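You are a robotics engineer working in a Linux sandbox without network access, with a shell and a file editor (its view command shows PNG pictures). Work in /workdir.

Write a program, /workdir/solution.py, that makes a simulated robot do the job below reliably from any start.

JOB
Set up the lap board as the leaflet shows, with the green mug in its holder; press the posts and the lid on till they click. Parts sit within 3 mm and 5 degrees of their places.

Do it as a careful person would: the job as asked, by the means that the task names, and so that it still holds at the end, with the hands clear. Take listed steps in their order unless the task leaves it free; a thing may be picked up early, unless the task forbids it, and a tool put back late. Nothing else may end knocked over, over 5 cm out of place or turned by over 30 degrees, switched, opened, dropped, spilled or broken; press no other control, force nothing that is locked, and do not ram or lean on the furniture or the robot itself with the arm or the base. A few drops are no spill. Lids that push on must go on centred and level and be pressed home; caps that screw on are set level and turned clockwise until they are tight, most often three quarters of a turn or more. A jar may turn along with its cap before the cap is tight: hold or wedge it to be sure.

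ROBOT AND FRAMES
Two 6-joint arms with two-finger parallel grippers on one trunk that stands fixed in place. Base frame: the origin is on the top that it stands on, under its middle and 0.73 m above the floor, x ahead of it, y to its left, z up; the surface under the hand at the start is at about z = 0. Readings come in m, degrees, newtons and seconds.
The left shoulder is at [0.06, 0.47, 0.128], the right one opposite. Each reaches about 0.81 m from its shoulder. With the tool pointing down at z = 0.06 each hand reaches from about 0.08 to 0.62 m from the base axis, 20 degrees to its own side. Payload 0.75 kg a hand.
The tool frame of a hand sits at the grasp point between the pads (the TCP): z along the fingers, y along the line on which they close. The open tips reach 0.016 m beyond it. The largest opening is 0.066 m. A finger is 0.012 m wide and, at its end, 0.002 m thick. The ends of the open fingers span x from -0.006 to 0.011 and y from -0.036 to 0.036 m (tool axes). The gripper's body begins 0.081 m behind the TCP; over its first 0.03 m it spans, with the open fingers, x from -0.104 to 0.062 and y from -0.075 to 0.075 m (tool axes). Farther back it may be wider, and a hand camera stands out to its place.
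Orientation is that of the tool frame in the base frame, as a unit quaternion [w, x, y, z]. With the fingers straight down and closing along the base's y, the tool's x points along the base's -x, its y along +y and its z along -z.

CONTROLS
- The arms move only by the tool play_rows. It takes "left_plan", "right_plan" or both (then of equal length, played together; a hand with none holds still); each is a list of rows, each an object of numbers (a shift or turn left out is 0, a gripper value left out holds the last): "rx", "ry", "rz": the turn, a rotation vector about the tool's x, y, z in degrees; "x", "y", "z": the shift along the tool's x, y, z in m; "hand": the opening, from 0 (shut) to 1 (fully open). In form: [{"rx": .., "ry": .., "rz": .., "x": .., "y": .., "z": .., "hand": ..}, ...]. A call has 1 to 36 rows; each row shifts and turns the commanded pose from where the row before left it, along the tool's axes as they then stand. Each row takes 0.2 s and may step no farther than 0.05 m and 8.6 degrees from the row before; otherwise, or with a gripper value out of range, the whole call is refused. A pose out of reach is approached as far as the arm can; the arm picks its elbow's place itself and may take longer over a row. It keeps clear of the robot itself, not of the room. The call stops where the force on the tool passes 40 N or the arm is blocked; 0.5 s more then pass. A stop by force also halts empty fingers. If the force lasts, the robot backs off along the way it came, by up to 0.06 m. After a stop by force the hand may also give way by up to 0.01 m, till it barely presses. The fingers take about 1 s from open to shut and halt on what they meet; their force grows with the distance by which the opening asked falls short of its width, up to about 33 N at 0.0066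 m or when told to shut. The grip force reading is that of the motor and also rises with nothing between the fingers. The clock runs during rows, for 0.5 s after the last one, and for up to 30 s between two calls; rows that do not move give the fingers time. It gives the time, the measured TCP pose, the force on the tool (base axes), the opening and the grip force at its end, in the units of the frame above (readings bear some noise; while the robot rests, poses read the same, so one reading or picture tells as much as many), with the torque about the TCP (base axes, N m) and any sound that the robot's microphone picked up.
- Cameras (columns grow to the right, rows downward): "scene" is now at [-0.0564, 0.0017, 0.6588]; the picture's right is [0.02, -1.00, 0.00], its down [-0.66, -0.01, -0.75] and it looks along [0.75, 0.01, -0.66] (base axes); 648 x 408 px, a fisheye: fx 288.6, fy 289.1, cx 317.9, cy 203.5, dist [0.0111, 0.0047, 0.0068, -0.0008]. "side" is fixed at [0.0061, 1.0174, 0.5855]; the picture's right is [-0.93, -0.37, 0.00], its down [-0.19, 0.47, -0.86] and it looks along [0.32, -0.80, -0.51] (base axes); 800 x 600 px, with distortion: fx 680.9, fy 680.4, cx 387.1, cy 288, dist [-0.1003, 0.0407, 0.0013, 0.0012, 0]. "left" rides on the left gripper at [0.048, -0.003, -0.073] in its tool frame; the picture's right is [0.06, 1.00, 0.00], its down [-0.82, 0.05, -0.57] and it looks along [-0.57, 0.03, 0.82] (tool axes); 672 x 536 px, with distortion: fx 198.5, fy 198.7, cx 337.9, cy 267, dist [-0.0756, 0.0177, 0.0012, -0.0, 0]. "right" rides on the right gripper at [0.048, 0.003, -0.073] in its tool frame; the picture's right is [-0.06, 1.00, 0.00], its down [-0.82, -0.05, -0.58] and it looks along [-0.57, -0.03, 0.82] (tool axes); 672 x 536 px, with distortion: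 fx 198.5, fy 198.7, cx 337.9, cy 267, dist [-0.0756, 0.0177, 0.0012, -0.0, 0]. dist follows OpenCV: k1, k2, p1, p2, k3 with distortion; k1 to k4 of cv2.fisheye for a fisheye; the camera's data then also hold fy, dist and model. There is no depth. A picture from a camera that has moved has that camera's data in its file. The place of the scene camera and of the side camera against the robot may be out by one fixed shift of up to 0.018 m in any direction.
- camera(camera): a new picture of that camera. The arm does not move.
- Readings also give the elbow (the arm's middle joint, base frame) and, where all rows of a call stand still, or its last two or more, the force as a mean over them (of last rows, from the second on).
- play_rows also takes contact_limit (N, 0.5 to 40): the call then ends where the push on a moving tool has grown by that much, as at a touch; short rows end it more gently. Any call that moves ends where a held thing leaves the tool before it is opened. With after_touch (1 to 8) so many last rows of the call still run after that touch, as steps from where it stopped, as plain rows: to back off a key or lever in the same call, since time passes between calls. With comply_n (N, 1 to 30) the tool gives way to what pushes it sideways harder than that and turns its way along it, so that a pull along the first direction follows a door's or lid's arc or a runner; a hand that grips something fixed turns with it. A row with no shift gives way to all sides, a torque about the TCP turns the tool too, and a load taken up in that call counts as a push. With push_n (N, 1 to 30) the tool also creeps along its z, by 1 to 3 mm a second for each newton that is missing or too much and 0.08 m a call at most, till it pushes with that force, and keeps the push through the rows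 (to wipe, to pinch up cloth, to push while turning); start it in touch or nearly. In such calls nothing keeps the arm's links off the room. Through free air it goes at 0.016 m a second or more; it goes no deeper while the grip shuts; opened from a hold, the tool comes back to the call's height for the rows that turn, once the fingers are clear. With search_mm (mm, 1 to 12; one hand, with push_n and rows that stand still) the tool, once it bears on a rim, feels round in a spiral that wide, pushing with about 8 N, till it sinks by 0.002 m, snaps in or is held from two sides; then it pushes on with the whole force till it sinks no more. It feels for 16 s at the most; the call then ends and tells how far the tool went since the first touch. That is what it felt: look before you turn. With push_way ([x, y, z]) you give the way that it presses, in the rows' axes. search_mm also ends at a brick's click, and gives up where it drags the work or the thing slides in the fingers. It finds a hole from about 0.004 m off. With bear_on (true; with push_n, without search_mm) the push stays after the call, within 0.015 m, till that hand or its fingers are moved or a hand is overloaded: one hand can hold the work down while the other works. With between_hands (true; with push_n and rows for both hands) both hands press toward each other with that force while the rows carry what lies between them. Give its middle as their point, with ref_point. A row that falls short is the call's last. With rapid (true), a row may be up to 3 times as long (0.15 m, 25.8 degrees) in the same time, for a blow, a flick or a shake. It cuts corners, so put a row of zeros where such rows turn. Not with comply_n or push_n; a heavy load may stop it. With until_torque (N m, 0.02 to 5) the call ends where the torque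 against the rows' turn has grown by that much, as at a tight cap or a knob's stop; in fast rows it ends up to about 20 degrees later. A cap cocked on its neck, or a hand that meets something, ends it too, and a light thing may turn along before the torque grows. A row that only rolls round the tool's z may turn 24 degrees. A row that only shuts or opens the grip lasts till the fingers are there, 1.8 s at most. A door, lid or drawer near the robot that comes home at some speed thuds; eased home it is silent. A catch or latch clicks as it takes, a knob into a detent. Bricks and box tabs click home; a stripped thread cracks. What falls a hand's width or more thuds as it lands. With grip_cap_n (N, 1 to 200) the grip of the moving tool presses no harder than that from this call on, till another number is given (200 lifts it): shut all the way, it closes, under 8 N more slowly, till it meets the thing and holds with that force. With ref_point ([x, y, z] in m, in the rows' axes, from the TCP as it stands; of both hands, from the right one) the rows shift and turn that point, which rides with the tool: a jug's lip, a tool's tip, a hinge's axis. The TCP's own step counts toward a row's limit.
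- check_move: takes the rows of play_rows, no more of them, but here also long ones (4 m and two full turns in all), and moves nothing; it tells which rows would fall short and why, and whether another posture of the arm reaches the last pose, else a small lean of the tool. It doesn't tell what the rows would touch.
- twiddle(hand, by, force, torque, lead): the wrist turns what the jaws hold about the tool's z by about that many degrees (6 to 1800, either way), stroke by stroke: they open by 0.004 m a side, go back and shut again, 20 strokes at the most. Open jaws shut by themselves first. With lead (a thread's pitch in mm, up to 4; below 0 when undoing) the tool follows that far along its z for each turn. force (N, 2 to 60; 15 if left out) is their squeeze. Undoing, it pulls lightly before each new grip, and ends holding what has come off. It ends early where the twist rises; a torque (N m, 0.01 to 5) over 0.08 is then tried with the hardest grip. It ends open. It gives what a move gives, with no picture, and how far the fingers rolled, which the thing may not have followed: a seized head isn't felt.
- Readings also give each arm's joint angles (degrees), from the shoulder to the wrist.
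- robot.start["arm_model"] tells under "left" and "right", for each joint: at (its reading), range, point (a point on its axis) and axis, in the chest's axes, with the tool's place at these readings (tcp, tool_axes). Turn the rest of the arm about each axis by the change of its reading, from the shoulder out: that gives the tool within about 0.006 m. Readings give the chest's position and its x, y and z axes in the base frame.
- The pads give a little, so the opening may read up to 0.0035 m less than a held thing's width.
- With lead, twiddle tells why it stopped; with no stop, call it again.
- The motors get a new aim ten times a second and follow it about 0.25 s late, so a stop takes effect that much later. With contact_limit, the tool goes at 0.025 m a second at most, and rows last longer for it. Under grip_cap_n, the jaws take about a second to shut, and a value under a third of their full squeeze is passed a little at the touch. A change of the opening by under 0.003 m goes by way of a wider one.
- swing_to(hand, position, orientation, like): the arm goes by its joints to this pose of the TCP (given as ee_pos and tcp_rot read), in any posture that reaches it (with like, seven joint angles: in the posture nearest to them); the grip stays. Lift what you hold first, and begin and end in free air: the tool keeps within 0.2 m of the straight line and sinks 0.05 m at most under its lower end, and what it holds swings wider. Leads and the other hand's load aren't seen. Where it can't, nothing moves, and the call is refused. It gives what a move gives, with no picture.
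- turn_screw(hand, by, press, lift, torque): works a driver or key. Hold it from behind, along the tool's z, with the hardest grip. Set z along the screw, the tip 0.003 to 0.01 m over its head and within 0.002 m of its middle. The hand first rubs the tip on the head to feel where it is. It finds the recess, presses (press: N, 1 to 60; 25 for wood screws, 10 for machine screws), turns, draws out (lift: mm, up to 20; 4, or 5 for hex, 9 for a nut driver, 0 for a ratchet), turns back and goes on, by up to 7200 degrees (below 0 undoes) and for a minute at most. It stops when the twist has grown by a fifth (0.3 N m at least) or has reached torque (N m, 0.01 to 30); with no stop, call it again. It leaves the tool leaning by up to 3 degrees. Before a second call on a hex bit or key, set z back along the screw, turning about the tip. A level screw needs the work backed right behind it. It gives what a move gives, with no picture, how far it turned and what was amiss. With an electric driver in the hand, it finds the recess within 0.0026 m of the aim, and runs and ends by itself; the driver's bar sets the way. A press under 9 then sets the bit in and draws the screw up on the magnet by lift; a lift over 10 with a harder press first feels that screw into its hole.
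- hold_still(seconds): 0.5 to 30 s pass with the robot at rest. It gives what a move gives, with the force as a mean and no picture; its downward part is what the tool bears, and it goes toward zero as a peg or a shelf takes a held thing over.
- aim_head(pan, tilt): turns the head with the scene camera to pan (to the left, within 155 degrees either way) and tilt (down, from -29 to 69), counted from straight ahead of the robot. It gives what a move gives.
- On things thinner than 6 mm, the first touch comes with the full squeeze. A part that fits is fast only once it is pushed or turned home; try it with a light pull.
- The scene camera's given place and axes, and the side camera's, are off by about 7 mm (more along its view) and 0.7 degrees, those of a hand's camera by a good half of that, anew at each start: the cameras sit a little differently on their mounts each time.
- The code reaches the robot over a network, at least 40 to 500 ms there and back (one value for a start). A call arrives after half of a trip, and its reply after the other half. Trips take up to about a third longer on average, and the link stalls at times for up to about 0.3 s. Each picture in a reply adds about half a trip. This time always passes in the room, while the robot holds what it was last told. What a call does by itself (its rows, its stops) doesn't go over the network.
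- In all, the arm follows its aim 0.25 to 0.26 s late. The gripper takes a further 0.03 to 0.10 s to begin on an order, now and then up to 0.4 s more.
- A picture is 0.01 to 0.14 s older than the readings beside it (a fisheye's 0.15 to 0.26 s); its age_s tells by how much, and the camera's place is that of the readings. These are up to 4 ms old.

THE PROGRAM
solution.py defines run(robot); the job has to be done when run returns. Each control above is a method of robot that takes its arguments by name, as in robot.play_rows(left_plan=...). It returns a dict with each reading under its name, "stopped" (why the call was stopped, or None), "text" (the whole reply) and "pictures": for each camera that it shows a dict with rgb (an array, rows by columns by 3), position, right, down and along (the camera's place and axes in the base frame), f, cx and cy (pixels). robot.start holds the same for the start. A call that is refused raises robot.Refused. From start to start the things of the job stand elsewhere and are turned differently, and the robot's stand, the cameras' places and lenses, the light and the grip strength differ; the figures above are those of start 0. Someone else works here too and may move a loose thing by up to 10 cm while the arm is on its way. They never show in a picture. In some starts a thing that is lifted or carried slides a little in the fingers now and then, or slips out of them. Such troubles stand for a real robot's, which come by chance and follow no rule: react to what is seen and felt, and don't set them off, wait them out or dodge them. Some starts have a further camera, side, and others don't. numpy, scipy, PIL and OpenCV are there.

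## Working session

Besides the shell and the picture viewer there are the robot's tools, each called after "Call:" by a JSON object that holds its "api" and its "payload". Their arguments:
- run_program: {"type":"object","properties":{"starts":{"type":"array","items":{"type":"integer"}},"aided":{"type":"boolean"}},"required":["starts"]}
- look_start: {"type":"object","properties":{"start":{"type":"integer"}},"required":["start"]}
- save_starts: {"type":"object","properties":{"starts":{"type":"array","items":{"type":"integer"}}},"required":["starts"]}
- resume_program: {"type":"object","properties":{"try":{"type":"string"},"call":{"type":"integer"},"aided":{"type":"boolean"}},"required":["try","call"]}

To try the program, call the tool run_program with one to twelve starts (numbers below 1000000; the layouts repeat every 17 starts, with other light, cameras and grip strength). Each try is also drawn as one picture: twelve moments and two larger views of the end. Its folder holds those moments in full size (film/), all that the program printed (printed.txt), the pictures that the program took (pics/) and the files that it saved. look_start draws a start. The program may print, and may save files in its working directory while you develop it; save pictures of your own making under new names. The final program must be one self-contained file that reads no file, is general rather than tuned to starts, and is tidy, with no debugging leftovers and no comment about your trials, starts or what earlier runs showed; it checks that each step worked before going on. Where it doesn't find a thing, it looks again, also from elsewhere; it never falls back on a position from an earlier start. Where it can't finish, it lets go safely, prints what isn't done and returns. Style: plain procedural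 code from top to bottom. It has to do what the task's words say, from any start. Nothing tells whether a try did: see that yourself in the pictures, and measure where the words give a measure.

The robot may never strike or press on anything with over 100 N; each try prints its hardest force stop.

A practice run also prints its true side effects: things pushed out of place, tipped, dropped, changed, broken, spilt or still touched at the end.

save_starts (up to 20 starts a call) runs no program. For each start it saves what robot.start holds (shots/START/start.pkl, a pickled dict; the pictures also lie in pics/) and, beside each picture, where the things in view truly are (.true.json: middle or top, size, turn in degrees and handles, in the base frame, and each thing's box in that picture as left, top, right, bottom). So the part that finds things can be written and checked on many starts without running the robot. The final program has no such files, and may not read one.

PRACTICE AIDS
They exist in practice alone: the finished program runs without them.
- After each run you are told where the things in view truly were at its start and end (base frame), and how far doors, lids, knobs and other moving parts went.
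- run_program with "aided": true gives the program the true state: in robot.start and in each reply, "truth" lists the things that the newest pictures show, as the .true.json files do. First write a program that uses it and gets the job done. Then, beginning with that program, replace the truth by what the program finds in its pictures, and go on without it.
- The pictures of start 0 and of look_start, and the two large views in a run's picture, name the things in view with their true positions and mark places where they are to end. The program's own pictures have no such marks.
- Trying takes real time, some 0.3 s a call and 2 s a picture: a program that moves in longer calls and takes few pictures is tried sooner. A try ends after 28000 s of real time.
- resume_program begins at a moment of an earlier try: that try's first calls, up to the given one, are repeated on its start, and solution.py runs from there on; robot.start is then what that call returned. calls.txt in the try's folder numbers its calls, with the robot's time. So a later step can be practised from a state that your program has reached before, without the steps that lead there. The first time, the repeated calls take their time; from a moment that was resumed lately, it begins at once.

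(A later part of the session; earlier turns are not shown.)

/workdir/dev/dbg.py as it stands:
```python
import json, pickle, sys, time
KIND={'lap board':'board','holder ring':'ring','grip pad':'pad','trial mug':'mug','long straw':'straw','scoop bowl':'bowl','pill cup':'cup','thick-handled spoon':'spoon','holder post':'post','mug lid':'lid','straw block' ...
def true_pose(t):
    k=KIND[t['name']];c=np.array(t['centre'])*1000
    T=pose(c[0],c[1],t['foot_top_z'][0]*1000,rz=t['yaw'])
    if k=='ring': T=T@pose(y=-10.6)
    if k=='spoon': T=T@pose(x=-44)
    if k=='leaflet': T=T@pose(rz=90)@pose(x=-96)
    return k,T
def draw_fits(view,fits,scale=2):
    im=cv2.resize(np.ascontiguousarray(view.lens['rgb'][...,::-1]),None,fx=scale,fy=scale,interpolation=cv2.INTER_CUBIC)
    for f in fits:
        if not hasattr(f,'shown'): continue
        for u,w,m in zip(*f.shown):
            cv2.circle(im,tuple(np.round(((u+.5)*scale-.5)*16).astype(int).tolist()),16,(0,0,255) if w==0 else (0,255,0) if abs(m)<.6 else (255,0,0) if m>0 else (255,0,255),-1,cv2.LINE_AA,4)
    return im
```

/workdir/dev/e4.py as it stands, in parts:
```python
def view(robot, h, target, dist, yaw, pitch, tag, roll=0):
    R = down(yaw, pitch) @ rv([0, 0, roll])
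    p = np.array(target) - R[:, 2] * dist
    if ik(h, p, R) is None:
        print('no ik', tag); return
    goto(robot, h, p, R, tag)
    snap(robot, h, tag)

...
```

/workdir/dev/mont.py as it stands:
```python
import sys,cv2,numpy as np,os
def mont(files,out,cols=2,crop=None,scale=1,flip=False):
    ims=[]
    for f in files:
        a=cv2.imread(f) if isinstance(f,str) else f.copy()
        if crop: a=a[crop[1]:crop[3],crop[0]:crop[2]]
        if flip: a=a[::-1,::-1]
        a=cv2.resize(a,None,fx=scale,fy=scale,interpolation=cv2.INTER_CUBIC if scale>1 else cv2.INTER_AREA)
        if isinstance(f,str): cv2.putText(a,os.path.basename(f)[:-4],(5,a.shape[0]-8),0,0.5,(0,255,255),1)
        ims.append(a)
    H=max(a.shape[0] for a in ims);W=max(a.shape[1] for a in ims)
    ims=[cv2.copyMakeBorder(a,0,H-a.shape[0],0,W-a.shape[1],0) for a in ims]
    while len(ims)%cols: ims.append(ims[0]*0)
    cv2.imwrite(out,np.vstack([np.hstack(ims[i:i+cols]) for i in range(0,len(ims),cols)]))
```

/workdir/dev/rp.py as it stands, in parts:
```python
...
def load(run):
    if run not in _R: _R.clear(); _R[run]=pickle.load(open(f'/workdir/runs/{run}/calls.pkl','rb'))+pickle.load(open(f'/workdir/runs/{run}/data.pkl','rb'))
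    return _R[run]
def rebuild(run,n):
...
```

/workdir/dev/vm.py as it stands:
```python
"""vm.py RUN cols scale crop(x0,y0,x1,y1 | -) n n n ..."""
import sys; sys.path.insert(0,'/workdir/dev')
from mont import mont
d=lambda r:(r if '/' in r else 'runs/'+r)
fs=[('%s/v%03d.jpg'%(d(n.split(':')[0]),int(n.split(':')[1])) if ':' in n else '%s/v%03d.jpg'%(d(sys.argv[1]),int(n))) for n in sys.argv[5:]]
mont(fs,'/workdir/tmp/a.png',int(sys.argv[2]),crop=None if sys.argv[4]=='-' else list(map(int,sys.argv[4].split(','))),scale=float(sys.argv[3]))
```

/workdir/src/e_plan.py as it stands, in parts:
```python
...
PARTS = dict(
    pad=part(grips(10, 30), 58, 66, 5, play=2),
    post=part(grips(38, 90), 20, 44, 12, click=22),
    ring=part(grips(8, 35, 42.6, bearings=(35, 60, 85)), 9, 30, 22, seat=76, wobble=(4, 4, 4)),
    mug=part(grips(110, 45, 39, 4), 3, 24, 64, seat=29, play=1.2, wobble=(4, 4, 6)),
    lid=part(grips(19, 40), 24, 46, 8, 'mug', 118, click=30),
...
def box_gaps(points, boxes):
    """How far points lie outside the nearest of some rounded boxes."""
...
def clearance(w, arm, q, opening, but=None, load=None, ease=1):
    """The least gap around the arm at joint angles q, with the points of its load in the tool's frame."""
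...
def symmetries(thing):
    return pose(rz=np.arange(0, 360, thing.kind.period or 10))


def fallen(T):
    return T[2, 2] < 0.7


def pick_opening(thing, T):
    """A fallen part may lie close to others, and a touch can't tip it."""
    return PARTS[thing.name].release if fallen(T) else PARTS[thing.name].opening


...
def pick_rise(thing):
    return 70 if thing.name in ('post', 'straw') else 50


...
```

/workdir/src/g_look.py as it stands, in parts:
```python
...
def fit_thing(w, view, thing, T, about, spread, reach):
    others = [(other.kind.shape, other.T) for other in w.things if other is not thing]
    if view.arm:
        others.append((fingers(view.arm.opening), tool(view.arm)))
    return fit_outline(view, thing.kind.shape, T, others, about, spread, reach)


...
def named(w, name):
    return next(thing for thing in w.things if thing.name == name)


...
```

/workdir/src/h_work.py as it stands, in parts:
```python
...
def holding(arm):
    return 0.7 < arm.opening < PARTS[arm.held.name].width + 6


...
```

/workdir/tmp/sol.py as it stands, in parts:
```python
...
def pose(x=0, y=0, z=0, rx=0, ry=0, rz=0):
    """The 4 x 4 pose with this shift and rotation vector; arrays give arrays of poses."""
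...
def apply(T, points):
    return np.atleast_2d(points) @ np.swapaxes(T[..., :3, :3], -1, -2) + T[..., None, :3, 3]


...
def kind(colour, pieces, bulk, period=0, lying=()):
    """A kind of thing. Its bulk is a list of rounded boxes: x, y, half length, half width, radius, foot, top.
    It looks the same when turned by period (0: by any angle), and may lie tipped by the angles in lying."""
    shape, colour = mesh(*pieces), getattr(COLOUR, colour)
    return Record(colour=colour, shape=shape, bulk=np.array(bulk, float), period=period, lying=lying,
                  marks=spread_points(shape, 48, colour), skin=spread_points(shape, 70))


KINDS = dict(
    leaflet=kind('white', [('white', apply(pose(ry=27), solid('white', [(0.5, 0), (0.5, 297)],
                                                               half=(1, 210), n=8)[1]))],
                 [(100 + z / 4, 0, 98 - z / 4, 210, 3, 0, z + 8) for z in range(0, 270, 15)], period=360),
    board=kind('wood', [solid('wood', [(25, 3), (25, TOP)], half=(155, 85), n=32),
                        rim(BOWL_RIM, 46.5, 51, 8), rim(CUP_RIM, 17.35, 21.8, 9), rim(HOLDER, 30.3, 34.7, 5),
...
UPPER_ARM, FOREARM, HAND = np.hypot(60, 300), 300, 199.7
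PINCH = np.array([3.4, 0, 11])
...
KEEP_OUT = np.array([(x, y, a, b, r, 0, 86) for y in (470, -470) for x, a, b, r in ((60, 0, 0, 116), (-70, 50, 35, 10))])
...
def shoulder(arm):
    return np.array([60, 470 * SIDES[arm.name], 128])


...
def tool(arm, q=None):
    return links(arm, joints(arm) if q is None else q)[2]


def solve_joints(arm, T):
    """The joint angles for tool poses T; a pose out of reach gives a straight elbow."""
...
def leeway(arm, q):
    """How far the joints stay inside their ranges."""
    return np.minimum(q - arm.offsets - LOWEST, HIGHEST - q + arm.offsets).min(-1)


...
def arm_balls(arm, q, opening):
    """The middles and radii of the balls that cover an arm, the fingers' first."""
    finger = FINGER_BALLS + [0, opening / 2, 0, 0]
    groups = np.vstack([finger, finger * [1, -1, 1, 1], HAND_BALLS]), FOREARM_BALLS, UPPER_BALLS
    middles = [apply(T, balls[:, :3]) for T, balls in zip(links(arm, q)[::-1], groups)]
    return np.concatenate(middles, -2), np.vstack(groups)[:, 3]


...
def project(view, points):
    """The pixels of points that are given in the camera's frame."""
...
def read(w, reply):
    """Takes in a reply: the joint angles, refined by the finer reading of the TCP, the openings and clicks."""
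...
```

Call:
{"api": "run_program", "payload": {"starts": [51,35,40,41,43], "aided": true}}

```text
start 51: the program ran to its end; ended at 909 s after 358 calls; force stops 0; side effects: none; picture: runs/013_start51/film.png
truly, at the start (base frame, m): lap board middle [0.297, 0.054, 0.014], turned -179.0 degrees; holder ring middle [0.47, 0.519, 0.008], turned 31.0 degrees; grip pad middle [0.502, -0.334, 0.006], turned -47.0 degrees; trial mug middle [0.403, -0.169, 0.063], turned 132.0 degrees; long straw middle [0.344, -0.337, 0.1], turned -92.0 degrees; scoop bowl middle [0.277, 0.293, 0.023], turned -2.0 degrees; pill cup middle [0.498, 0.39, 0.019], turned -41.0 degrees; thick-handled spoon middle [0.227, -0.207, 0.013], turned 178.0 degrees; holder post middle [0.193, 0.39, 0.04], turned 113.0 degrees; holder post middle [0.202, 0.21, 0.04], turned 85.0 degrees; holder post middle [0.389, 0.313, 0.04], turned 128.0 degrees; mug lid middle [0.158, -0.304, 0.016], turned -70.0 degrees; leaflet middle [0.604, 0.074, 0.133], turned -90.0 degrees; straw block middle [0.344, -0.337, 0.023], turned -92.0 degrees
truly, at the end (base frame, m): lap board middle [0.297, 0.054, 0.014], turned -179.0 degrees; holder ring middle [0.208, 0.046, 0.084], turned -59.0 degrees; grip pad middle [0.199, 0.04, 0.024], turned 5.0 degrees; trial mug middle [0.45, -0.107, 0.039], turned 107.0 degrees; long straw middle [0.344, -0.337, 0.1], turned -92.0 degrees; scoop bowl middle [0.277, 0.293, 0.023], turned -2.0 degrees; pill cup middle [0.498, 0.39, 0.019], turned -41.0 degrees; thick-handled spoon middle [0.227, -0.207, 0.013], turned 178.0 degrees; holder post middle [0.248, 0.07, 0.058], turned -10.0 degrees; holder post middle [0.2, -0.017, 0.058],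 turned 106.0 degrees; holder post middle [0.149, 0.068, 0.058], turned -33.0 degrees; mug lid middle [0.158, -0.304, 0.016], turned -70.0 degrees; straw block middle [0.344, -0.337, 0.023], turned -92.0 degrees; cutlery grip middle [0.35, -0.726, 0.054], turned -99.0 degrees
Trouble: the post is not in the fingers as it should be
Trouble: the post is not in the fingers as it should be
Trouble: the mug is not in the fingers as it should be
Trouble: the left arm cannot get at the mug
Trouble: the left arm cannot get at the mug
Trouble: the left arm cannot get at the mug
Trouble: the left arm cannot get at the mug
Trouble: the left arm cannot get at the mug
Trouble: the left arm cannot get at the mug
Trouble: the left arm cannot get at the mug
Trouble: the left arm cannot get at the mug
Trouble: the left arm cannot get at the mug
Trouble: the left arm cannot get at the mug
Not done: mug, lid, straw, cup, bowl, spoon

start 35: the program ran to its end; ended at 747 s after 477 calls; force stops 0; side effects: none; picture: runs/013_start35/film.png
truly, at the start (base frame, m): lap board middle [0.289, -0.006, 0.014], turned -85.0 degrees; holder ring middle [0.341, 0.441, 0.008], turned 51.0 degrees; grip pad middle [0.293, -0.282, 0.006], turned -92.0 degrees; trial mug middle [0.416, -0.438, 0.063], turned -29.0 degrees; long straw middle [0.288, -0.465, 0.1], turned -112.0 degrees; scoop bowl middle [0.34, 0.262, 0.023], turned -93.0 degrees; pill cup middle [0.508, 0.265, 0.019], turned 146.0 degrees; thick-handled spoon middle [0.525, -0.285, 0.013], turned -170.0 degrees; holder post middle [0.185, 0.32, 0.04], turned 89.0 degrees; holder post middle [0.088, 0.242, 0.04], turned -92.0 degrees; holder post middle [0.128, 0.363, 0.04], turned -15.0 degrees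; mug lid middle [0.055, -0.277, 0.016], turned 1.0 degrees; leaflet middle [0.559, -0.021, 0.133], turned -88.0 degrees; straw block middle [0.288, -0.465, 0.023], turned -112.0 degrees
truly, at the end (base frame, m): lap board middle [0.288, -0.006, 0.014], turned -85.0 degrees; holder ring middle [0.303, -0.094, 0.084], turned 35.0 degrees; grip pad middle [0.309, -0.102, 0.024], turned -76.0 degrees; trial mug middle [0.309, -0.102, 0.092], turned 36.0 degrees; long straw middle [0.257, -0.534, 0.033], turned -17.0 degrees; scoop bowl middle [0.34, 0.262, 0.023], turned -93.0 degrees; pill cup middle [0.508, 0.265, 0.019], turned 146.0 degrees; thick-handled spoon middle [0.525, -0.285, 0.013], turned -170.0 degrees; holder post middle [0.276, -0.056, 0.058], turned 137.0 degrees; holder post middle [0.286, -0.154, 0.058], turned -177.0 degrees; holder post middle [0.366, -0.097, 0.058], turned 140.0 degrees; mug lid middle [0.309, -0.102, 0.163], turned -34.0 degrees; straw block middle [0.288, -0.465, 0.023], turned -112.0 degrees
Trouble: the post is not in the fingers as it should be
Trouble: the straw is not in the fingers as it should be
Trouble: the right arm cannot get at the straw
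Trouble: the left arm cannot get at the straw
Trouble: the left arm cannot get at the straw
Trouble: the left arm cannot get at the straw
Trouble: the left arm cannot get at the straw
Trouble: the left arm cannot get at the straw
Trouble: the left arm cannot get at the straw
Trouble: the left arm cannot get at the straw
Trouble: the left arm cannot get at the straw
Trouble: the left arm cannot get at the straw
Not done: straw, cup, bowl, spoon

start 40: the program ran to its end; ended at 660 s after 489 calls; force stops 0; side effects: none; picture: runs/013_start40/film.png
truly, at the start (base frame, m): lap board middle [0.341, 0.006, 0.014], turned -96.0 degrees; holder ring middle [0.115, 0.319, 0.008], turned 115.0 degrees; grip pad middle [0.337, -0.487, 0.006], turned -7.0 degrees; trial mug middle [0.404, -0.381, 0.063], turned 61.0 degrees; long straw middle [0.249, -0.436, 0.1], turned -93.0 degrees; scoop bowl middle [0.365, 0.301, 0.023], turned -120.0 degrees; pill cup middle [0.555, 0.267, 0.019], turned -39.0 degrees; thick-handled spoon middle [0.307, -0.229, 0.013], turned -3.0 degrees; holder post middle [0.361, 0.456, 0.04], turned 127.0 degrees; holder post middle [0.077, 0.045, 0.04], turned 21.0 degrees; holder post middle [0.51, 0.331, 0.04], turned 73.0 degrees; mug lid middle [0.276, -0.345, 0.016], turned -6.0 degrees; leaflet middle [0.596, -0.037, 0.133], turned -88.0 degrees; straw block middle [0.249, -0.436, 0.023], turned -93.0 degrees
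truly, at the end (base frame, m): lap board middle [0.341, 0.007, 0.014], turned -96.0 degrees; holder ring middle [0.336, -0.101, 0.084], turned 144.0 degrees; grip pad middle [0.342, -0.092, 0.024], turned 38.0 degrees; trial mug middle [0.343, -0.093, 0.092], turned 81.0 degrees; long straw middle [0.211, -0.415, 0.004], turned -24.0 degrees; scoop bowl middle [0.365, 0.301, 0.023], turned -120.0 degrees; pill cup middle [0.555, 0.267, 0.019], turned -39.0 degrees; thick-handled spoon middle [0.307, -0.229, 0.013], turned -3.0 degrees; holder post middle [0.308, -0.138, 0.058], turned 61.0 degrees; holder post middle [0.319, -0.04, 0.058], turned 22.0 degrees; holder post middle [0.399, -0.098, 0.058], turned 36.0 degrees; mug lid middle [0.343, -0.093, 0.163], turned 8.0 degrees; straw block middle [0.249, -0.436, 0.023], turned -93.0 degrees
Trouble: the post is not in the fingers as it should be
Trouble: the ring does not go into its place
Trouble: the straw is not in the fingers as it should be
Trouble: the right arm cannot get at the straw
Trouble: the left arm cannot get at the straw
Trouble: the left arm cannot get at the straw
Trouble: the left arm cannot get at the straw
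Trouble: the left arm cannot get at the straw
Trouble: the left arm cannot get at the straw
Trouble: the left arm cannot get at the straw
Trouble: the left arm cannot get at the straw
Trouble: the left arm cannot get at the straw
Trouble: the left arm cannot get at the straw
Not done: straw, cup, bowl, spoon

start 41: the program ran to its end; ended at 701 s after 255 calls; force stops 0; side effects: none; picture: runs/013_start41/film.png
truly, at the start (base frame, m): lap board middle [0.337, -0.03, 0.014], turned -89.0 degrees; holder ring middle [0.408, 0.459, 0.008], turned -126.0 degrees; grip pad middle [0.36, -0.354, 0.006], turned -10.0 degrees; trial mug middle [0.211, -0.45, 0.063], turned -47.0 degrees; long straw middle [0.215, -0.327, 0.1], turned -101.0 degrees; scoop bowl middle [0.369, 0.268, 0.023], turned 86.0 degrees; pill cup middle [0.469, 0.264, 0.019], turned 81.0 degrees; thick-handled spoon middle [0.311, -0.252, 0.013], turned -4.0 degrees; holder post middle [0.175, 0.343, 0.04], turned 100.0 degrees; holder post middle [0.194, 0.228, 0.04], turned 64.0 degrees; holder post middle [0.139, 0.018, 0.04], turned 1.0 degrees; mug lid middle [0.555, -0.402, 0.016], turned 54.0 degrees; leaflet middle [0.576, -0.007, 0.133], turned -89.0 degrees; straw block middle [0.215, -0.327, 0.023], turned -101.0 degrees; cutlery grip middle [0.35, -0.826, 0.054], turned -99.0 degrees
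truly, at the end (base frame, m): lap board middle [0.337, -0.03, 0.014], turned -89.0 degrees; holder ring middle [0.408, 0.459, 0.008], turned -126.0 degrees; grip pad middle [0.35, -0.128, 0.024], turned 20.0 degrees; trial mug middle [0.211, -0.45, 0.063], turned -47.0 degrees; long straw middle [0.215, -0.327, 0.1], turned -101.0 degrees; scoop bowl middle [0.369, 0.268, 0.023], turned 86.0 degrees; pill cup middle [0.469, 0.264, 0.019], turned 81.0 degrees; thick-handled spoon middle [0.311, -0.252, 0.013], turned -4.0 degrees; holder post middle [0.136, 0.329, 0.01], turned 93.0 degrees; holder post middle [0.407, -0.126, 0.058], turned 35.0 degrees; holder post middle [0.323, -0.177, 0.058], turned 17.0 degrees; mug lid middle [0.555, -0.402, 0.016], turned 54.0 degrees; straw block middle [0.215, -0.327, 0.023], turned -101.0 degrees
Trouble: the post is not in the fingers as it should be
Trouble: the post is not in the fingers as it should be
Trouble: the left arm cannot get at the post
Trouble: the left arm cannot get at the post
Trouble: the left arm cannot get at the post
Trouble: the left arm cannot get at the post
Trouble: the left arm cannot get at the post
Trouble: the left arm cannot get at the post
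Trouble: the left arm cannot get at the post
Trouble: the left arm cannot get at the post
Trouble: the left arm cannot get at the post
Trouble: the left arm cannot get at the post
Trouble: the left arm cannot get at the post
Not done: post, ring, mug, lid, straw, cup, bowl, spoon

start 43: the program ran to its end; ended at 781 s after 410 calls; force stops 0; side effects: none; picture: runs/013_start43/film.png
truly, at the start (base frame, m): lap board middle [0.36, 0.082, 0.014], turned -88.0 degrees; holder ring middle [0.381, 0.563, 0.008], turned 76.0 degrees; grip pad middle [0.324, -0.266, 0.006], turned -34.0 degrees; trial mug middle [0.197, -0.354, 0.063], turned 119.0 degrees; long straw middle [0.333, -0.382, 0.1], turned -104.0 degrees; scoop bowl middle [0.255, 0.359, 0.023], turned -89.0 degrees; pill cup middle [0.444, 0.353, 0.019], turned -99.0 degrees; thick-handled spoon middle [0.482, -0.256, 0.013], turned 143.0 degrees; holder post middle [0.277, 0.476, 0.04], turned 98.0 degrees; holder post middle [0.125, 0.128, 0.04], turned 136.0 degrees; holder post middle [0.161, 0.298, 0.04], turned -144.0 degrees; mug lid middle [0.092, -0.186, 0.016], turned -68.0 degrees; leaflet middle [0.612, 0.067, 0.133], turned -92.0 degrees; straw block middle [0.333, -0.382, 0.023], turned -104.0 degrees
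truly, at the end (base frame, m): lap board middle [0.36, 0.082, 0.014], turned -88.0 degrees; holder ring middle [0.37, -0.006, 0.084], turned 32.0 degrees; grip pad middle [0.375, -0.015, 0.024], turned -22.0 degrees; trial mug middle [0.376, -0.016, 0.092], turned -158.0 degrees; long straw middle [0.233, -0.352, 0.004], turned -69.0 degrees; scoop bowl middle [0.255, 0.359, 0.023], turned -89.0 degrees; pill cup middle [0.444, 0.353, 0.019], turned -99.0 degrees; thick-handled spoon middle [0.482, -0.256, 0.013], turned 143.0 degrees; holder post middle [0.345, 0.033, 0.058], turned 72.0 degrees; holder post middle [0.433, -0.013, 0.058], turned 78.0 degrees; holder post middle [0.349, -0.066, 0.058], turned 158.0 degrees; mug lid middle [0.376, -0.016, 0.163], turned -96.0 degrees; straw block middle [0.333, -0.383, 0.023], turned -103.0 degrees; cutlery grip middle [0.35, -0.726, 0.054], turned -99.0 degrees
Trouble: the post is not in the fingers as it should be
Trouble: the straw is not in the fingers as it should be
Trouble: the left arm cannot get at the straw
Trouble: the left arm cannot get at the straw
Trouble: the left arm cannot get at the straw
Trouble: the left arm cannot get at the straw
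Trouble: the left arm cannot get at the straw
Trouble: the left arm cannot get at the straw
Trouble: the left arm cannot get at the straw
Trouble: the left arm cannot get at the straw
Trouble: the left arm cannot get at the straw
Trouble: the left arm cannot get at the straw
Not done: straw, cup, bowl, spoon
```

```bash
cd /workdir && export OMP_NUM_THREADS=1 OPENBLAS_NUM_THREADS=1 && cat > tmp/t21.py <<'EOF'
exec(open('dev/rp.py').read())
ims=[]
for run,name in [('013_start51','mug'),('013_start35','straw'),('013_start40','straw'),('013_start41','post'),('013_start43','straw')]:
    views=load(run)[3]; w,arm,view,v=rebuild(run,views[-1]['n'])
    t=[t for t in w.things if t.name==name and fallen(t.T)][0]
    print(run,name,t.T[:3,3],'axis',t.T[:3,2])
    p=project(view,apply(inv(view.T)@t.T,t.kind.marks[0]))[0].astype(int); im=cv2.copyMakeBorder(view.lens['rgb'][...,::-1],80,80,80,80,0); ims.append(cv2.resize(im[p[1]:p[1]+160,p[0]:p[0]+160],None,fx=2,fy=2))
    for a in w.arms:
        P=t.T@symmetries(t)[:,None]@PARTS[name].grips
        q=np.stack([solve_joints(a,pose(z=z)@P) for z in np.linspace(0,pick_rise(t),3)],-2)
        c1=leeway(a,q).min(-1)>0; c2=np.ptp(q,axis=-2).max(-1)<70; c3=norm(apply(P,[0,0,-HAND])[...,0,:2]-shoulder(a)[:2],axis=-1)>105
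        ok=c1&c2&c3&(P[...,2,2]<-.3)
        if ok.any():
            g=clearance(w,a,q[ok],pick_opening(t,t.T),t,ease=5).min(-1)
            m,r=arm_balls(a,q[ok][:,0],pick_opening(t,t.T)); k=(box_gaps(m[:,:-3],KEEP_OUT)-r[:-3]).min(-1)
            print('  ',a.name,c1.sum(),ok.sum(),'best gap',np.sort(g)[-3:],'keepout',k.max(),'pinch',apply(P[0,0],PINCH))
cv2.imwrite('tmp/a.png',np.hstack(ims))
EOF
python tmp/t21.py; grep -E "INJECTED|RELAY|plan left post|TROUBLE (pick|place)" runs/013_start{51,40}/log.txt | grep -v "cannot get" | uniq -f3| cut -c1-150 | head -40
```

```text
013_start51 mug [ 408.38 -152.1    31.41] axis [0.72 0.69 0.08]
   left 39 19 best gap [-35.   -35.    -9.76] keepout 96.07108896727588 pinch [[461.24 -48.39  39.85]]
013_start35 straw [ 218.17 -625.68    3.85] axis [0.28 0.96 0.  ]
   right 856 333 best gap [-10. -10. -10.] keepout 81.53839842831414 pinch [[ 265.86 -460.43    3.85]]
013_start40 straw [ 254.15 -338.49    3.85] axis [-0.41 -0.91  0.  ]
   right 824 259 best gap [-40.29 -39.2  -39.2 ] keepout 0.5275313204042789 pinch [[ 183.3  -495.21    3.85]]
013_start41 post [178.1  332.45   9.8 ] axis [-1.   -0.04  0.  ]
   left 754 252 best gap [-3.8  -2.46 -2.46] keepout 33.51705458347482 pinch [[140.13 331.01   9.8 ]]
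013_start43 straw [ 320.2  -324.53    3.85] axis [-0.94 -0.35  0.  ]
   right 594 198 best gap [-25.52 -24.51 -22.55] keepout 7.17749723184734 pinch [[ 158.99 -384.5     3.85]]
runs/013_start51/log.txt:[85 158]    plan left post cost 0.8 tilt 0 [ 0.  0. 38.]
runs/013_start51/log.txt:[98 177] INJECTED DROP post [382. 304.  78.]
runs/013_start51/log.txt:[103 183] TROUBLE pick the post is not in the fingers as it should be
runs/013_start51/log.txt:[111 198]    plan left post cost 0.9 tilt 0 [ 0. -0. 38.]
runs/013_start51/log.txt:[140 245]    plan left post cost 1.2 tilt 0 [-0.  0. 38.]
runs/013_start51/log.txt:[152 263] INJECTED DROP post [188. 378.  79.]
runs/013_start51/log.txt:[157 269] TROUBLE pick the post is not in the fingers as it should be
runs/013_start51/log.txt:[165 283]    plan left post cost 1.7 tilt 0 [ 0.  0. 38.]
runs/013_start51/log.txt:[193 326] RELAY post
runs/013_start51/log.txt:[194 357]    plan left post cost 8.6 tilt -90 [ 0.  0. 38.]
runs/013_start51/log.txt:[197 362]    plan left post cost 2.1 tilt 90 [ 0.  0. 38.]
runs/013_start51/log.txt:[226 406]    plan left post cost 12.2 tilt -50 [ 0.  0. 38.]
runs/013_start51/log.txt:[298 528] INJECTED DROP mug [ 442. -173.   81.]
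runs/013_start51/log.txt:[303 533] TROUBLE pick the mug is not in the fingers as it should be
runs/013_start51/log.txt:[310 545] RELAY mug
runs/013_start40/log.txt:[106 163] INJECTED DROP post [80. 59. 74.]
runs/013_start40/log.txt:[111 168] TROUBLE pick the post is not in the fingers as it should be
runs/013_start40/log.txt:[119 183]    plan left post cost 4.3 tilt 30 [-0.  0. 38.]
runs/013_start40/log.txt:[150 226]    plan left post cost 3.9 tilt 25 [ 0.  0. 38.]
runs/013_start40/log.txt:[184 272]    plan left post cost 10.8 tilt 55 [ 0.  0. 38.]
runs/013_start40/log.txt:[274 386] TROUBLE place the ring does not go into its place
runs/013_start40/log.txt:[421 564] INJECTED DROP straw [ 274. -393.   83.]
runs/013_start40/log.txt:[426 568] TROUBLE pick the straw is not in the fingers as it should be
runs/013_start40/log.txt:[446 600] RELAY straw
```

View /workdir/tmp/a.png

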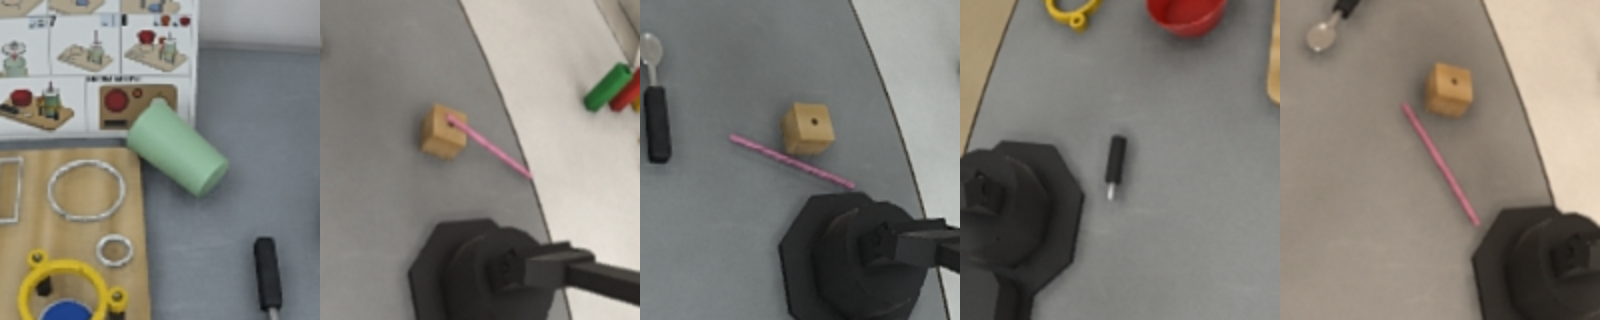

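```bash
cd /workdir && export OMP_NUM_THREADS=1; grep -vE "fit (leaflet|block|bowl|mug|pad|cup|straw|lid|spoon|post)" runs/013_start40/log.txt | awk -F'[][ ]' '$2>=218 && $2<=276' | cut -c1-175 | tail -n 72
```

```text
[225 330]     move l 3 at [131.7 285.6   8.1] miss [-0.6  1.2  0.1] [-0.12 -0.16  0.16  0.21  0.06 -0.08] F [ 1.2 -0.4  2.9] open 29.8
[227 331] LOOK left v227
[227 331]   fit ring share 0.92 n 178 moved [ 0.1 -0.4  1.5  0.2 -0.2 -0. ] ERR [11.8  3.1  1.6] yaw -0.4 tilt 0.3/0 z [0.0, 0.016]
[228 332]     move l 2 at [132.6 283.8   8.9] miss [ 0.2 -0.4  1.1] [-0.05 -0.37  0.05  0.02 -0.05 -0.04] F [ 0.   1.1 -2. ] open 29.9
[228 332]    settle 1 miss [ 0.2 -0.3  0.9] [-0.3 -0.3 -0. ] bias [ 0.17  0.02 -0.08  0.13  0.15  0.12]
[229 333]    fingers (0,) -> 8.4 20.8
[230 336]     move l 8 at [132.2 284.5  59.6] miss [-0.6  1.  -0. ] [-0.01 -0.26  0.25  0.05 -0.04  0.23] F [ 0.9  1.1 -5. ] open 10.1
[232 337] LOOK left v232
[232 337]   fit ring share 0.95 n 129 moved [  0.9   0.4   0.5 -10.9  -0.2  13.1] ERR [11.2  3.4  0.7] yaw -0.3 tilt 17.1/17 z [0.015, 0.077]
[232 337] PLACE left board
[233 344]     move l 34 at [373.5 -55.4 129.3] miss [-2.6  0.   1.3] [-0.08 -0.27  0.23 -0.38  0.18 -0.09] F [ 0.7 -0.6  0.2] open 7.8
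[235 346] LOOK left v235
[235 346]   fit ring share 0.77 n 149 moved [  0.9   0.8   0.    7.7  -2.7 -10.6] ERR [9.  3.9 1.6] yaw 0.3 tilt 13.5/15 z [0.105, 0.161]
[235 346]   fit board share 0.99 n 158 moved [ 0.1  0.1 -1.1 -0.1  0.1 -0.1] ERR [ 8.9  2.1 -0.2] yaw -0.5 tilt 0.1/0 z [0.0, 0.028]
[236 348]     move l 8 at [374.6 -57.1 128.4] miss [-1.7 -0.8 -0.3] [-0.12 -0.03  0.1  -0.16 -0.03 -0.23] F [ 0.5 -1.   1.3] open 7.7
[238 349] LOOK left v238
[238 349]   fit ring share 0.80 n 144 moved [-0.2 -0.1  0.  -0.   0.   0.2] ERR [8.4 3.  3.1] yaw 0.4 tilt 0.1/2 z [0.111, 0.133]
[238 349]   fit board share 0.99 n 173 moved [-0.2 -0.6 -0.1  0.1  0.  -0.1] ERR [8.9 1.7 1. ] yaw -0.6 tilt 0.1/0 z [0.0, 0.028]
[239 351]     move l 2 at [374.7 -57.6 114.3] miss [-1.3 -0.6 -2.7] [-0.11  0.03  0.44 -0.08 -0.32  0.17] F [ 1.5 -2.   1.2] open 7.7
[239 351]    settle 1 miss [-1.6 -0.7 -1.4] [ 0.6  0.4 -0.4] bias [ 0.06 -0.17  0.27 -0.07  0.08  0.14]
[241 352] LOOK left v241
[241 352]   fit ring share 0.77 n 144 moved [-0.1  0.2  0.   0.2 -0.3  0. ] ERR [8.6 3.1 3.2] yaw -0.1 tilt 0.4/2 z [0.098, 0.119]
[241 352]   fit board share 0.98 n 172 moved [ 0.3 -0.2 -0.2  0.1  0.   0.1] ERR [9.  1.5 0.9] yaw -0.5 tilt 0.1/0 z [0.0, 0.028]
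[242 353]     move l 2 at [375.9 -57.4 111.3] miss [-0.2 -0.4 -1.5] [-0.07 -0.02  0.32  0.11 -0.34 -0.11] F [ 4.2 -5.7  0.3] open 7.8
[242 353]    settle 1 miss [-0.3 -0.4 -1.3] [ 0.2  0.1 -0.1] bias [ 0.04 -0.17  0.38 -0.03 -0.04  0.1 ]
[242 353] SEAT left
[243 354]     move l 3 at [376.8 -57.  108.1] miss [ 0.6 -0.1  7.6] [-0.03 -0.25 -0.91  0.24  0.77 -0.28] F [ 1.6 -1.7  4. ] open 7.7
[244 355]     press 4 2 miss [0.5 0.4 7.1] [-0.2 -0.3  0.2] F [-0.8  4.   3.6] open 7.7 clicked False
[245 357]     move l 4 at [376.  -57.2 129.8] miss [-0.1 -0.3  1.2] [ 0.01 -0.09 -0.05 -0.11 -0.01  0.09] F [-2.9  6.  -1.5] open 7.7
[246 358]     move l 4 at [376.6 -56.6 128.8] miss [0.5 0.3 0.3] [ 0.02 -0.19  0.32  0.09 -0.24 -0.11] F [ 1.3 -0.1  0.2] open 7.7
[248 359] LOOK left v248
[248 359]   fit ring share 0.81 n 144 moved [-0.   0.   0.   0.6 -0.6 -0.6] ERR [8.9 2.7 3.9] yaw -0.3 tilt 1.1/2 z [0.111, 0.134]
[248 359]   fit board share 1.00 n 164 moved [-0.2  0.4  0.2  0.1  0.1 -0.1] ERR [8.8 1.9 1.3] yaw -0.6 tilt 0.1/0 z [0.0, 0.028]
[249 361]     move l 2 at [376.3 -57.2 118.5] miss [ 0.3 -0.7  1.7] [-0.04  0.11 -0.5   0.11  0.18  0.1 ] F [ 0.2  0.4 -0.1] open 7.7
[250 362]     move l 2 at [375.7 -56.9 109.6] miss [-0.4 -0.2 -6.2] [-0.04  0.44  0.28  0.01 -0.26 -0.22] F [ 1.8 -3.2  0.7] open 7.7
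[251 362]     move l 2 at [375.6 -55.2 110.9] miss [-0.4  1.4 -4.1] [ 0.06  0.63 -0.56 -0.1   0.8   0.16] F [ 0.7 -1.2 -2. ] open 7.7
[252 364]     move l 2 at [375.7 -55.8 111.5] miss [-0.3  0.7 -3.6] [ 0.03  0.45 -0.26 -0.08  0.39  0.06] F [ 0.   0.3 -1.7] open 7.7
[253 364]     move l 2 at [375.8 -56.4 114.9] miss [-0.2  0.2 -0.3] [ 0.04  0.46 -0.88 -0.17  0.75  0.06] F [-0.2  0.8 -2.3] open 7.7
[253 364]    settle 5 miss [-0.3  0.2 -0.7] [ 0.4  0.4 -0. ] bias [ 0.07  0.47 -0.19 -0.12  0.52  0.15]
[255 366] LOOK left v255
[255 366]   fit ring share 0.80 n 148 moved [ 0.1  0.   0.   0.1 -0.1 -0. ] ERR [9.  3.1 3.7] yaw 0.4 tilt 0.5/2 z [0.099, 0.12]
[255 366]   fit board share 0.98 n 179 moved [ 0.4 -0.4 -0.   0.   0.1  0.1] ERR [9.2 1.5 1. ] yaw -0.5 tilt 0.1/0 z [0.0, 0.028]
[256 367]     move l 2 at [377.2 -57.3 114.9] miss [ 0.9 -0.3  1.9] [ 0.03 -0.2   0.08  0.1  -0.26  0.09] F [ 1.7 -3.4 -0.1] open 7.7
[257 368]     move l 2 at [376.9 -57.  112.7] miss [ 0.5  0.1 -0.2] [ 0.03 -0.03  0.1   0.04 -0.13  0.13] F [ 3.5 -5.9  0.1] open 7.7
[257 368]    settle 2 miss [ 0.5  0.1 -0. ] [ 0.1 -0.  -0.2] bias [ 0.09  0.39 -0.13 -0.07  0.39  0.23]
[257 368] SEAT left
[258 369]     move l 3 at [377.2 -56.4 106.2] miss [0.8 0.5 5.6] [ 0.06 -0.29 -0.47  0.11  0.47  0.1 ] F [ 2.1 -2.9  1.4] open 7.7
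[259 370]     press 4 2 miss [0. 1. 1.] [ 0.  -0.1 -0.1] F [ 1.2 -0.9  1.4] open 7.7 clicked False
[260 371]     move l 4 at [377.  -56.1  90.7] miss [0.7 0.9 4.1] [ 0.03 -0.44  0.1   0.18  0.11 -0.01] F [-0.1  1.4  5. ] open 7.7
[261 372]     press 3 2 miss [0.5 0.8 4. ] [-0.1 -0.3  0. ] F [0.4 1.2 3. ] open 7.7 clicked False
[262 373]     press 0 1 miss [-0.1  0.1  1.3] [0.  0.2 0.1] F [-2.3  3.2 -2.4] open 7.7 clicked False
[263 375]     move l 6 at [377.1 -57.4 133.7] miss [ 0.8 -0.5  5.1] [-0.01 -0.44 -0.03  0.16 -0.21 -0.24] F [-3.2  5.5 -1.8] open 7.7
[264 376]     move l 4 at [373.4 -60.5 131.7] miss [-2.7 -1.6  3.1] [-0.34  0.32 -1.2   0.15  0.83 -0.17] F [-2.7  6.  -2. ] open 7.7
[266 378] LOOK left v266
[266 378]   fit ring share 0.82 n 141 moved [-0.  -0.1  0.   0.2 -1.2 -0.1] ERR [8.9 2.4 3.5] yaw 0.3 tilt 1.4/2 z [0.116, 0.137]
[266 378]   fit board share 0.98 n 169 moved [ 0.2 -0.4  0.1  0.1  0.   0. ] ERR [9.4 1.2 1.3] yaw -0.5 tilt 0.1/0 z [0.0, 0.028]
[267 379]     move l 2 at [374.2 -60.6 118.3] miss [-1.8 -1.3  1.1] [-0.22 -0.   -0.19  0.06  0.06  0.1 ] F [-1.8  3.4 -0.7] open 7.7
[268 380]     move l 2 at [375.5 -59.9 116.3] miss [-0.6 -0.5  0.4] [-0.04 -0.02 -0.03 -0.1  -0.02  0.04] F [0.  0.5 0.6] open 7.7
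[268 380]    settle 2 miss [-0.9 -0.6  0.7] [-0.1  0.  -0.1] bias [-0.13  0.34 -0.57  0.02  0.62  0.13]
[270 381] LOOK left v270
[270 381]   fit ring share 0.76 n 146 moved [ 0.1  0.   0.  -0.  -0.1 -0.1] ERR [8.7 2.5 3.5] yaw 0.4 tilt 0.2/2 z [0.1, 0.121]
[270 381]   fit board share 0.98 n 176 moved [-0.1 -0.  -0.   0.   0.  -0.1] ERR [9.4 1.1 1.1] yaw -0.5 tilt 0.1/0 z [0.0, 0.028]
[271 382]     move l 2 at [376.4 -59.  111.4] miss [ 0.2  0.4 -1.6] [ 0.05 -0.48  1.23 -0.05 -0.81  0.05] F [ 1.4 -1.8  0.4] open 7.7
[271 382]    settle 1 miss [ 0.1  0.3 -1.2] [-0.   0.  -0.1] bias [-0.11  0.17 -0.22  0.    0.33  0.15]
[271 382] SEAT left
[272 383]     move l 3 at [377.2 -58.  109.2] miss [1.  1.3 8.6] [ 0.17 -0.55 -0.52 -0.07  0.65  0.06] F [ 1.5 -0.7  5.5] open 7.7
[273 384]     press 4 2 miss [1.  1.6 8. ] [-0.4 -0.3  0.1] F [-1.   3.   5.2] open 7.7 clicked False
[274 386]     move l 4 at [377.9 -59.  134.8] miss [1.6 0.3 6.1] [ 0.13 -1.36  1.64  0.05 -1.07 -0.03] F [-1.6  2.3  0.4] open 7.7
[274 386] TROUBLE place the ring does not go into its place
[274 386] CLEAR_HAND left
[276 389]     move l 6 at [355.2 -18.1 209.4] miss [ 0.1  1.4 -8.9] [ 0.07  0.3   1.02 -0.01 -0.06 -0.16] F [ 1.1 -2.4 -0.5] open 7.7
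[276 389] PLACE left
```

```bash
cd /workdir && grep -h "heard" runs/01*/log.txt | sed 's/.*heard/heard/' | sort | uniq -c; grep -h "plan .* ring" runs/013_start40/log.txt; python dev/vm.py 013_start40 3 0.6 300,50,1050,750 227 232 241
```

```text
     99 heard: snap
      1 heard: snap|stops so far: 1, the hardest at 40 N
      3 heard: thud
[220 320]    plan left ring cost 8.7 tilt 20 [-37.  21.   8.]
[294 412]    plan right ring cost 3.8 tilt 0 [-37.  21.   8.]
```

View /workdir/tmp/a.png

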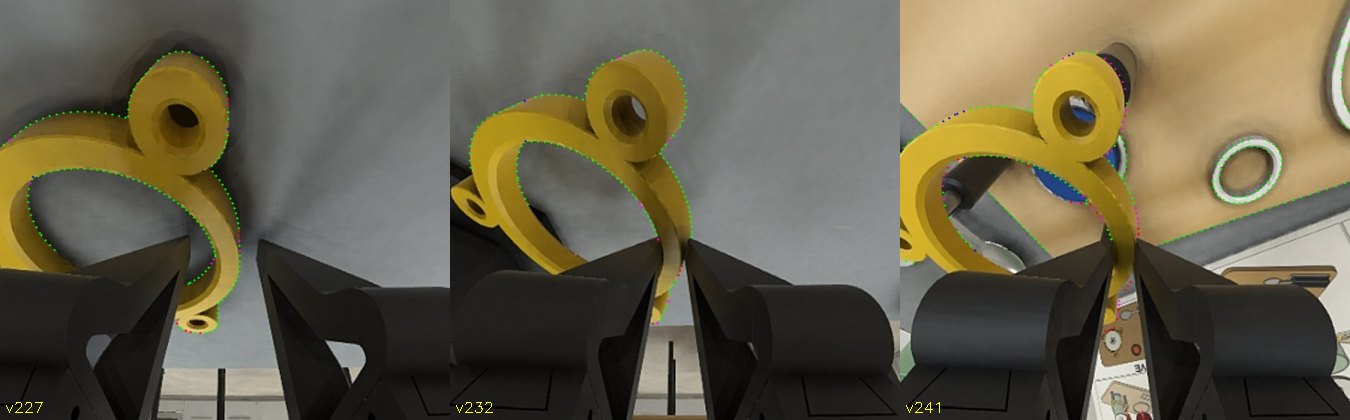

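```bash
cd /workdir && export OMP_NUM_THREADS=1 OPENBLAS_NUM_THREADS=1 && cat > tmp/t22.py <<'EOF'
exec(open('dev/rp.py').read())
import os
def err(name,T,truth):
    m=KINDS[name].shape.corners; m=apply(T,(m.min(0)+m.max(0))/2)[0]
    ts=[t for t in truth if KIND.get(t['name'])==name]
    if not ts: return np.full(3,np.nan)
    return min([m-np.array(t['centre'])*1000 for t in ts],key=norm)
N=0
for run in sys.argv[1:]:
    for v in load(run)[3]:
        f=v.get('fits')
        if not f or not v['arm'] or f[0][3][2] not in (0.05,0.3) or f[0][4]!=13: continue
        N+=1
        if f[0][6]>0.9 or f[0][6]<0.6: continue
        w,arm,view,_=rebuild(run,v['n']); t=arm.held
        if not t or not holding(arm): continue
        T=tool(arm)@arm.hold; pinch=tool(arm)@pose(*PINCH); wob=np.array(PARTS[t.name].wobble)
        loose=fit_thing(w,view,t,f[0][5],pinch,[3,2,3,*wob],7)
        eb=err('board',named(w,'board').T,v['truth'])
        if loose.share>f[0][6]+.04: print(run,v['n'],t.name,'share %.2f -> %.2f'%(f[0][6],loose.share),(err(t.name,f[0][5],v['truth'])-eb).round(1),(err(t.name,loose.T,v['truth'])-eb).round(1))
print(N)
EOF
(python tmp/t22.py $(cd runs; ls -d 011_*) > tmp/o1.txt 2>&1 & python tmp/t22.py $(cd runs; ls -d 012_* 013_*) > tmp/o2.txt 2>&1; wait); cat tmp/o1.txt tmp/o2.txt
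```

```text
011_start14 251 mug share 0.77 -> 0.82 [-1.2 -0.3 -0.4] [-1.1 -0.4 -0.3]
011_start14 463 spoon share 0.69 -> 0.78 [-0.7  0.4 -2.4] [-0.6  0.1 -0.4]
011_start16 235 mug share 0.85 -> 0.89 [-0.6  0.3  0.3] [-0.6  0.3  0.2]
011_start16 396 bowl share 0.72 -> 0.80 [ 1.7  0.3 -1.8] [0.4 0.3 0.2]
011_start21 237 mug share 0.84 -> 0.92 [ 1.1 -1.8  0.6] [ 1.1 -1.4 -0.6]
011_start21 366 cup share 0.80 -> 0.86 [-0.  -0.5 -1.3] [ 0.  -1.  -2.1]
011_start29 228 ring share 0.74 -> 0.82 [ 0.  20.2 -0.1] [ 0.8 19.8 -3. ]
011_start29 409 cup share 0.83 -> 0.87 [ 0.7  0.8 -0.8] [ 0.2  0.6 -1.6]
011_start29 486 spoon share 0.63 -> 0.74 [-0.9  0.4 -0.6] [-0.6  0.4 -0. ]
011_start39 235 mug share 0.78 -> 0.82 [-0.1 -1.4 -1. ] [-0.  -1.4 -1. ]
011_start39 305 lid share 0.63 -> 0.68 [-0.7 -0.3 -0.6] [-0.6 -0.4 -0.7]
011_start51 165 post share 0.86 -> 0.91 [ 0.2 -0.6 -0.2] [-0.  -0.2  0.5]
391
012_start37 282 ring share 0.87 -> 0.91 [ 0.5 -0.7 -1.6] [ 0.2 -0.7 -0.9]
012_start37 285 ring share 0.89 -> 0.94 [ 1.  -0.4 -0.7] [ 0.8 -0.4  0. ]
012_start37 536 cup share 0.83 -> 0.91 [ 0.2 -0.6 -1.8] [ 0.3 -0.3 -2.3]
012_start51 290 ring share 0.83 -> 0.96 [ 0.  -0.1  1.9] [-0.2  0.1  0.5]
012_start51 293 ring share 0.83 -> 0.96 [0.6 0.5 2. ] [0.3 0.7 0.5]
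013_start35 233 post share 0.86 -> 0.99 [ 0.7  0.9 -1.8] [1.1 0.6 0.2]
013_start35 237 post share 0.82 -> 0.98 [ 3.   0.6 -1.8] [2.6 0.5 0.1]
013_start35 240 post share 0.84 -> 0.99 [ 2.9  0.9 -2.1] [ 2.6  0.8 -0.2]
013_start35 265 post share 0.83 -> 0.92 [-1.2 -0.3 -0.8] [-2.6 -1.5 -1.4]
013_start35 270 post share 0.81 -> 0.95 [-1.2 -1.1 -0.2] [-2.4 -2.4 -0.7]
013_start40 235 ring share 0.77 -> 0.93 [0.3 1.9 0.6] [-0.   0.7 -1.3]
013_start40 238 ring share 0.80 -> 0.92 [-0.6  0.8  2.1] [-0.8  0.1  0. ]
013_start40 241 ring share 0.77 -> 0.94 [-0.3  1.5  2.2] [-0.6  0.7 -0.1]
013_start40 248 ring share 0.81 -> 0.94 [-0.2  1.2  2.9] [-0.4  0.4  0.6]
013_start40 255 ring share 0.80 -> 0.94 [0.  1.2 2.7] [-0.3  0.5  0.4]
013_start40 266 ring share 0.82 -> 0.96 [-0.4  1.   2.5] [-0.6  0.2  0.3]
013_start40 270 ring share 0.76 -> 0.96 [-0.7  1.5  2.5] [-1.   0.8  0.3]
013_start41 181 post share 0.84 -> 0.91 [-0.5  2.2 -0.7] [-0.9 -1.  -0.7]
244
```

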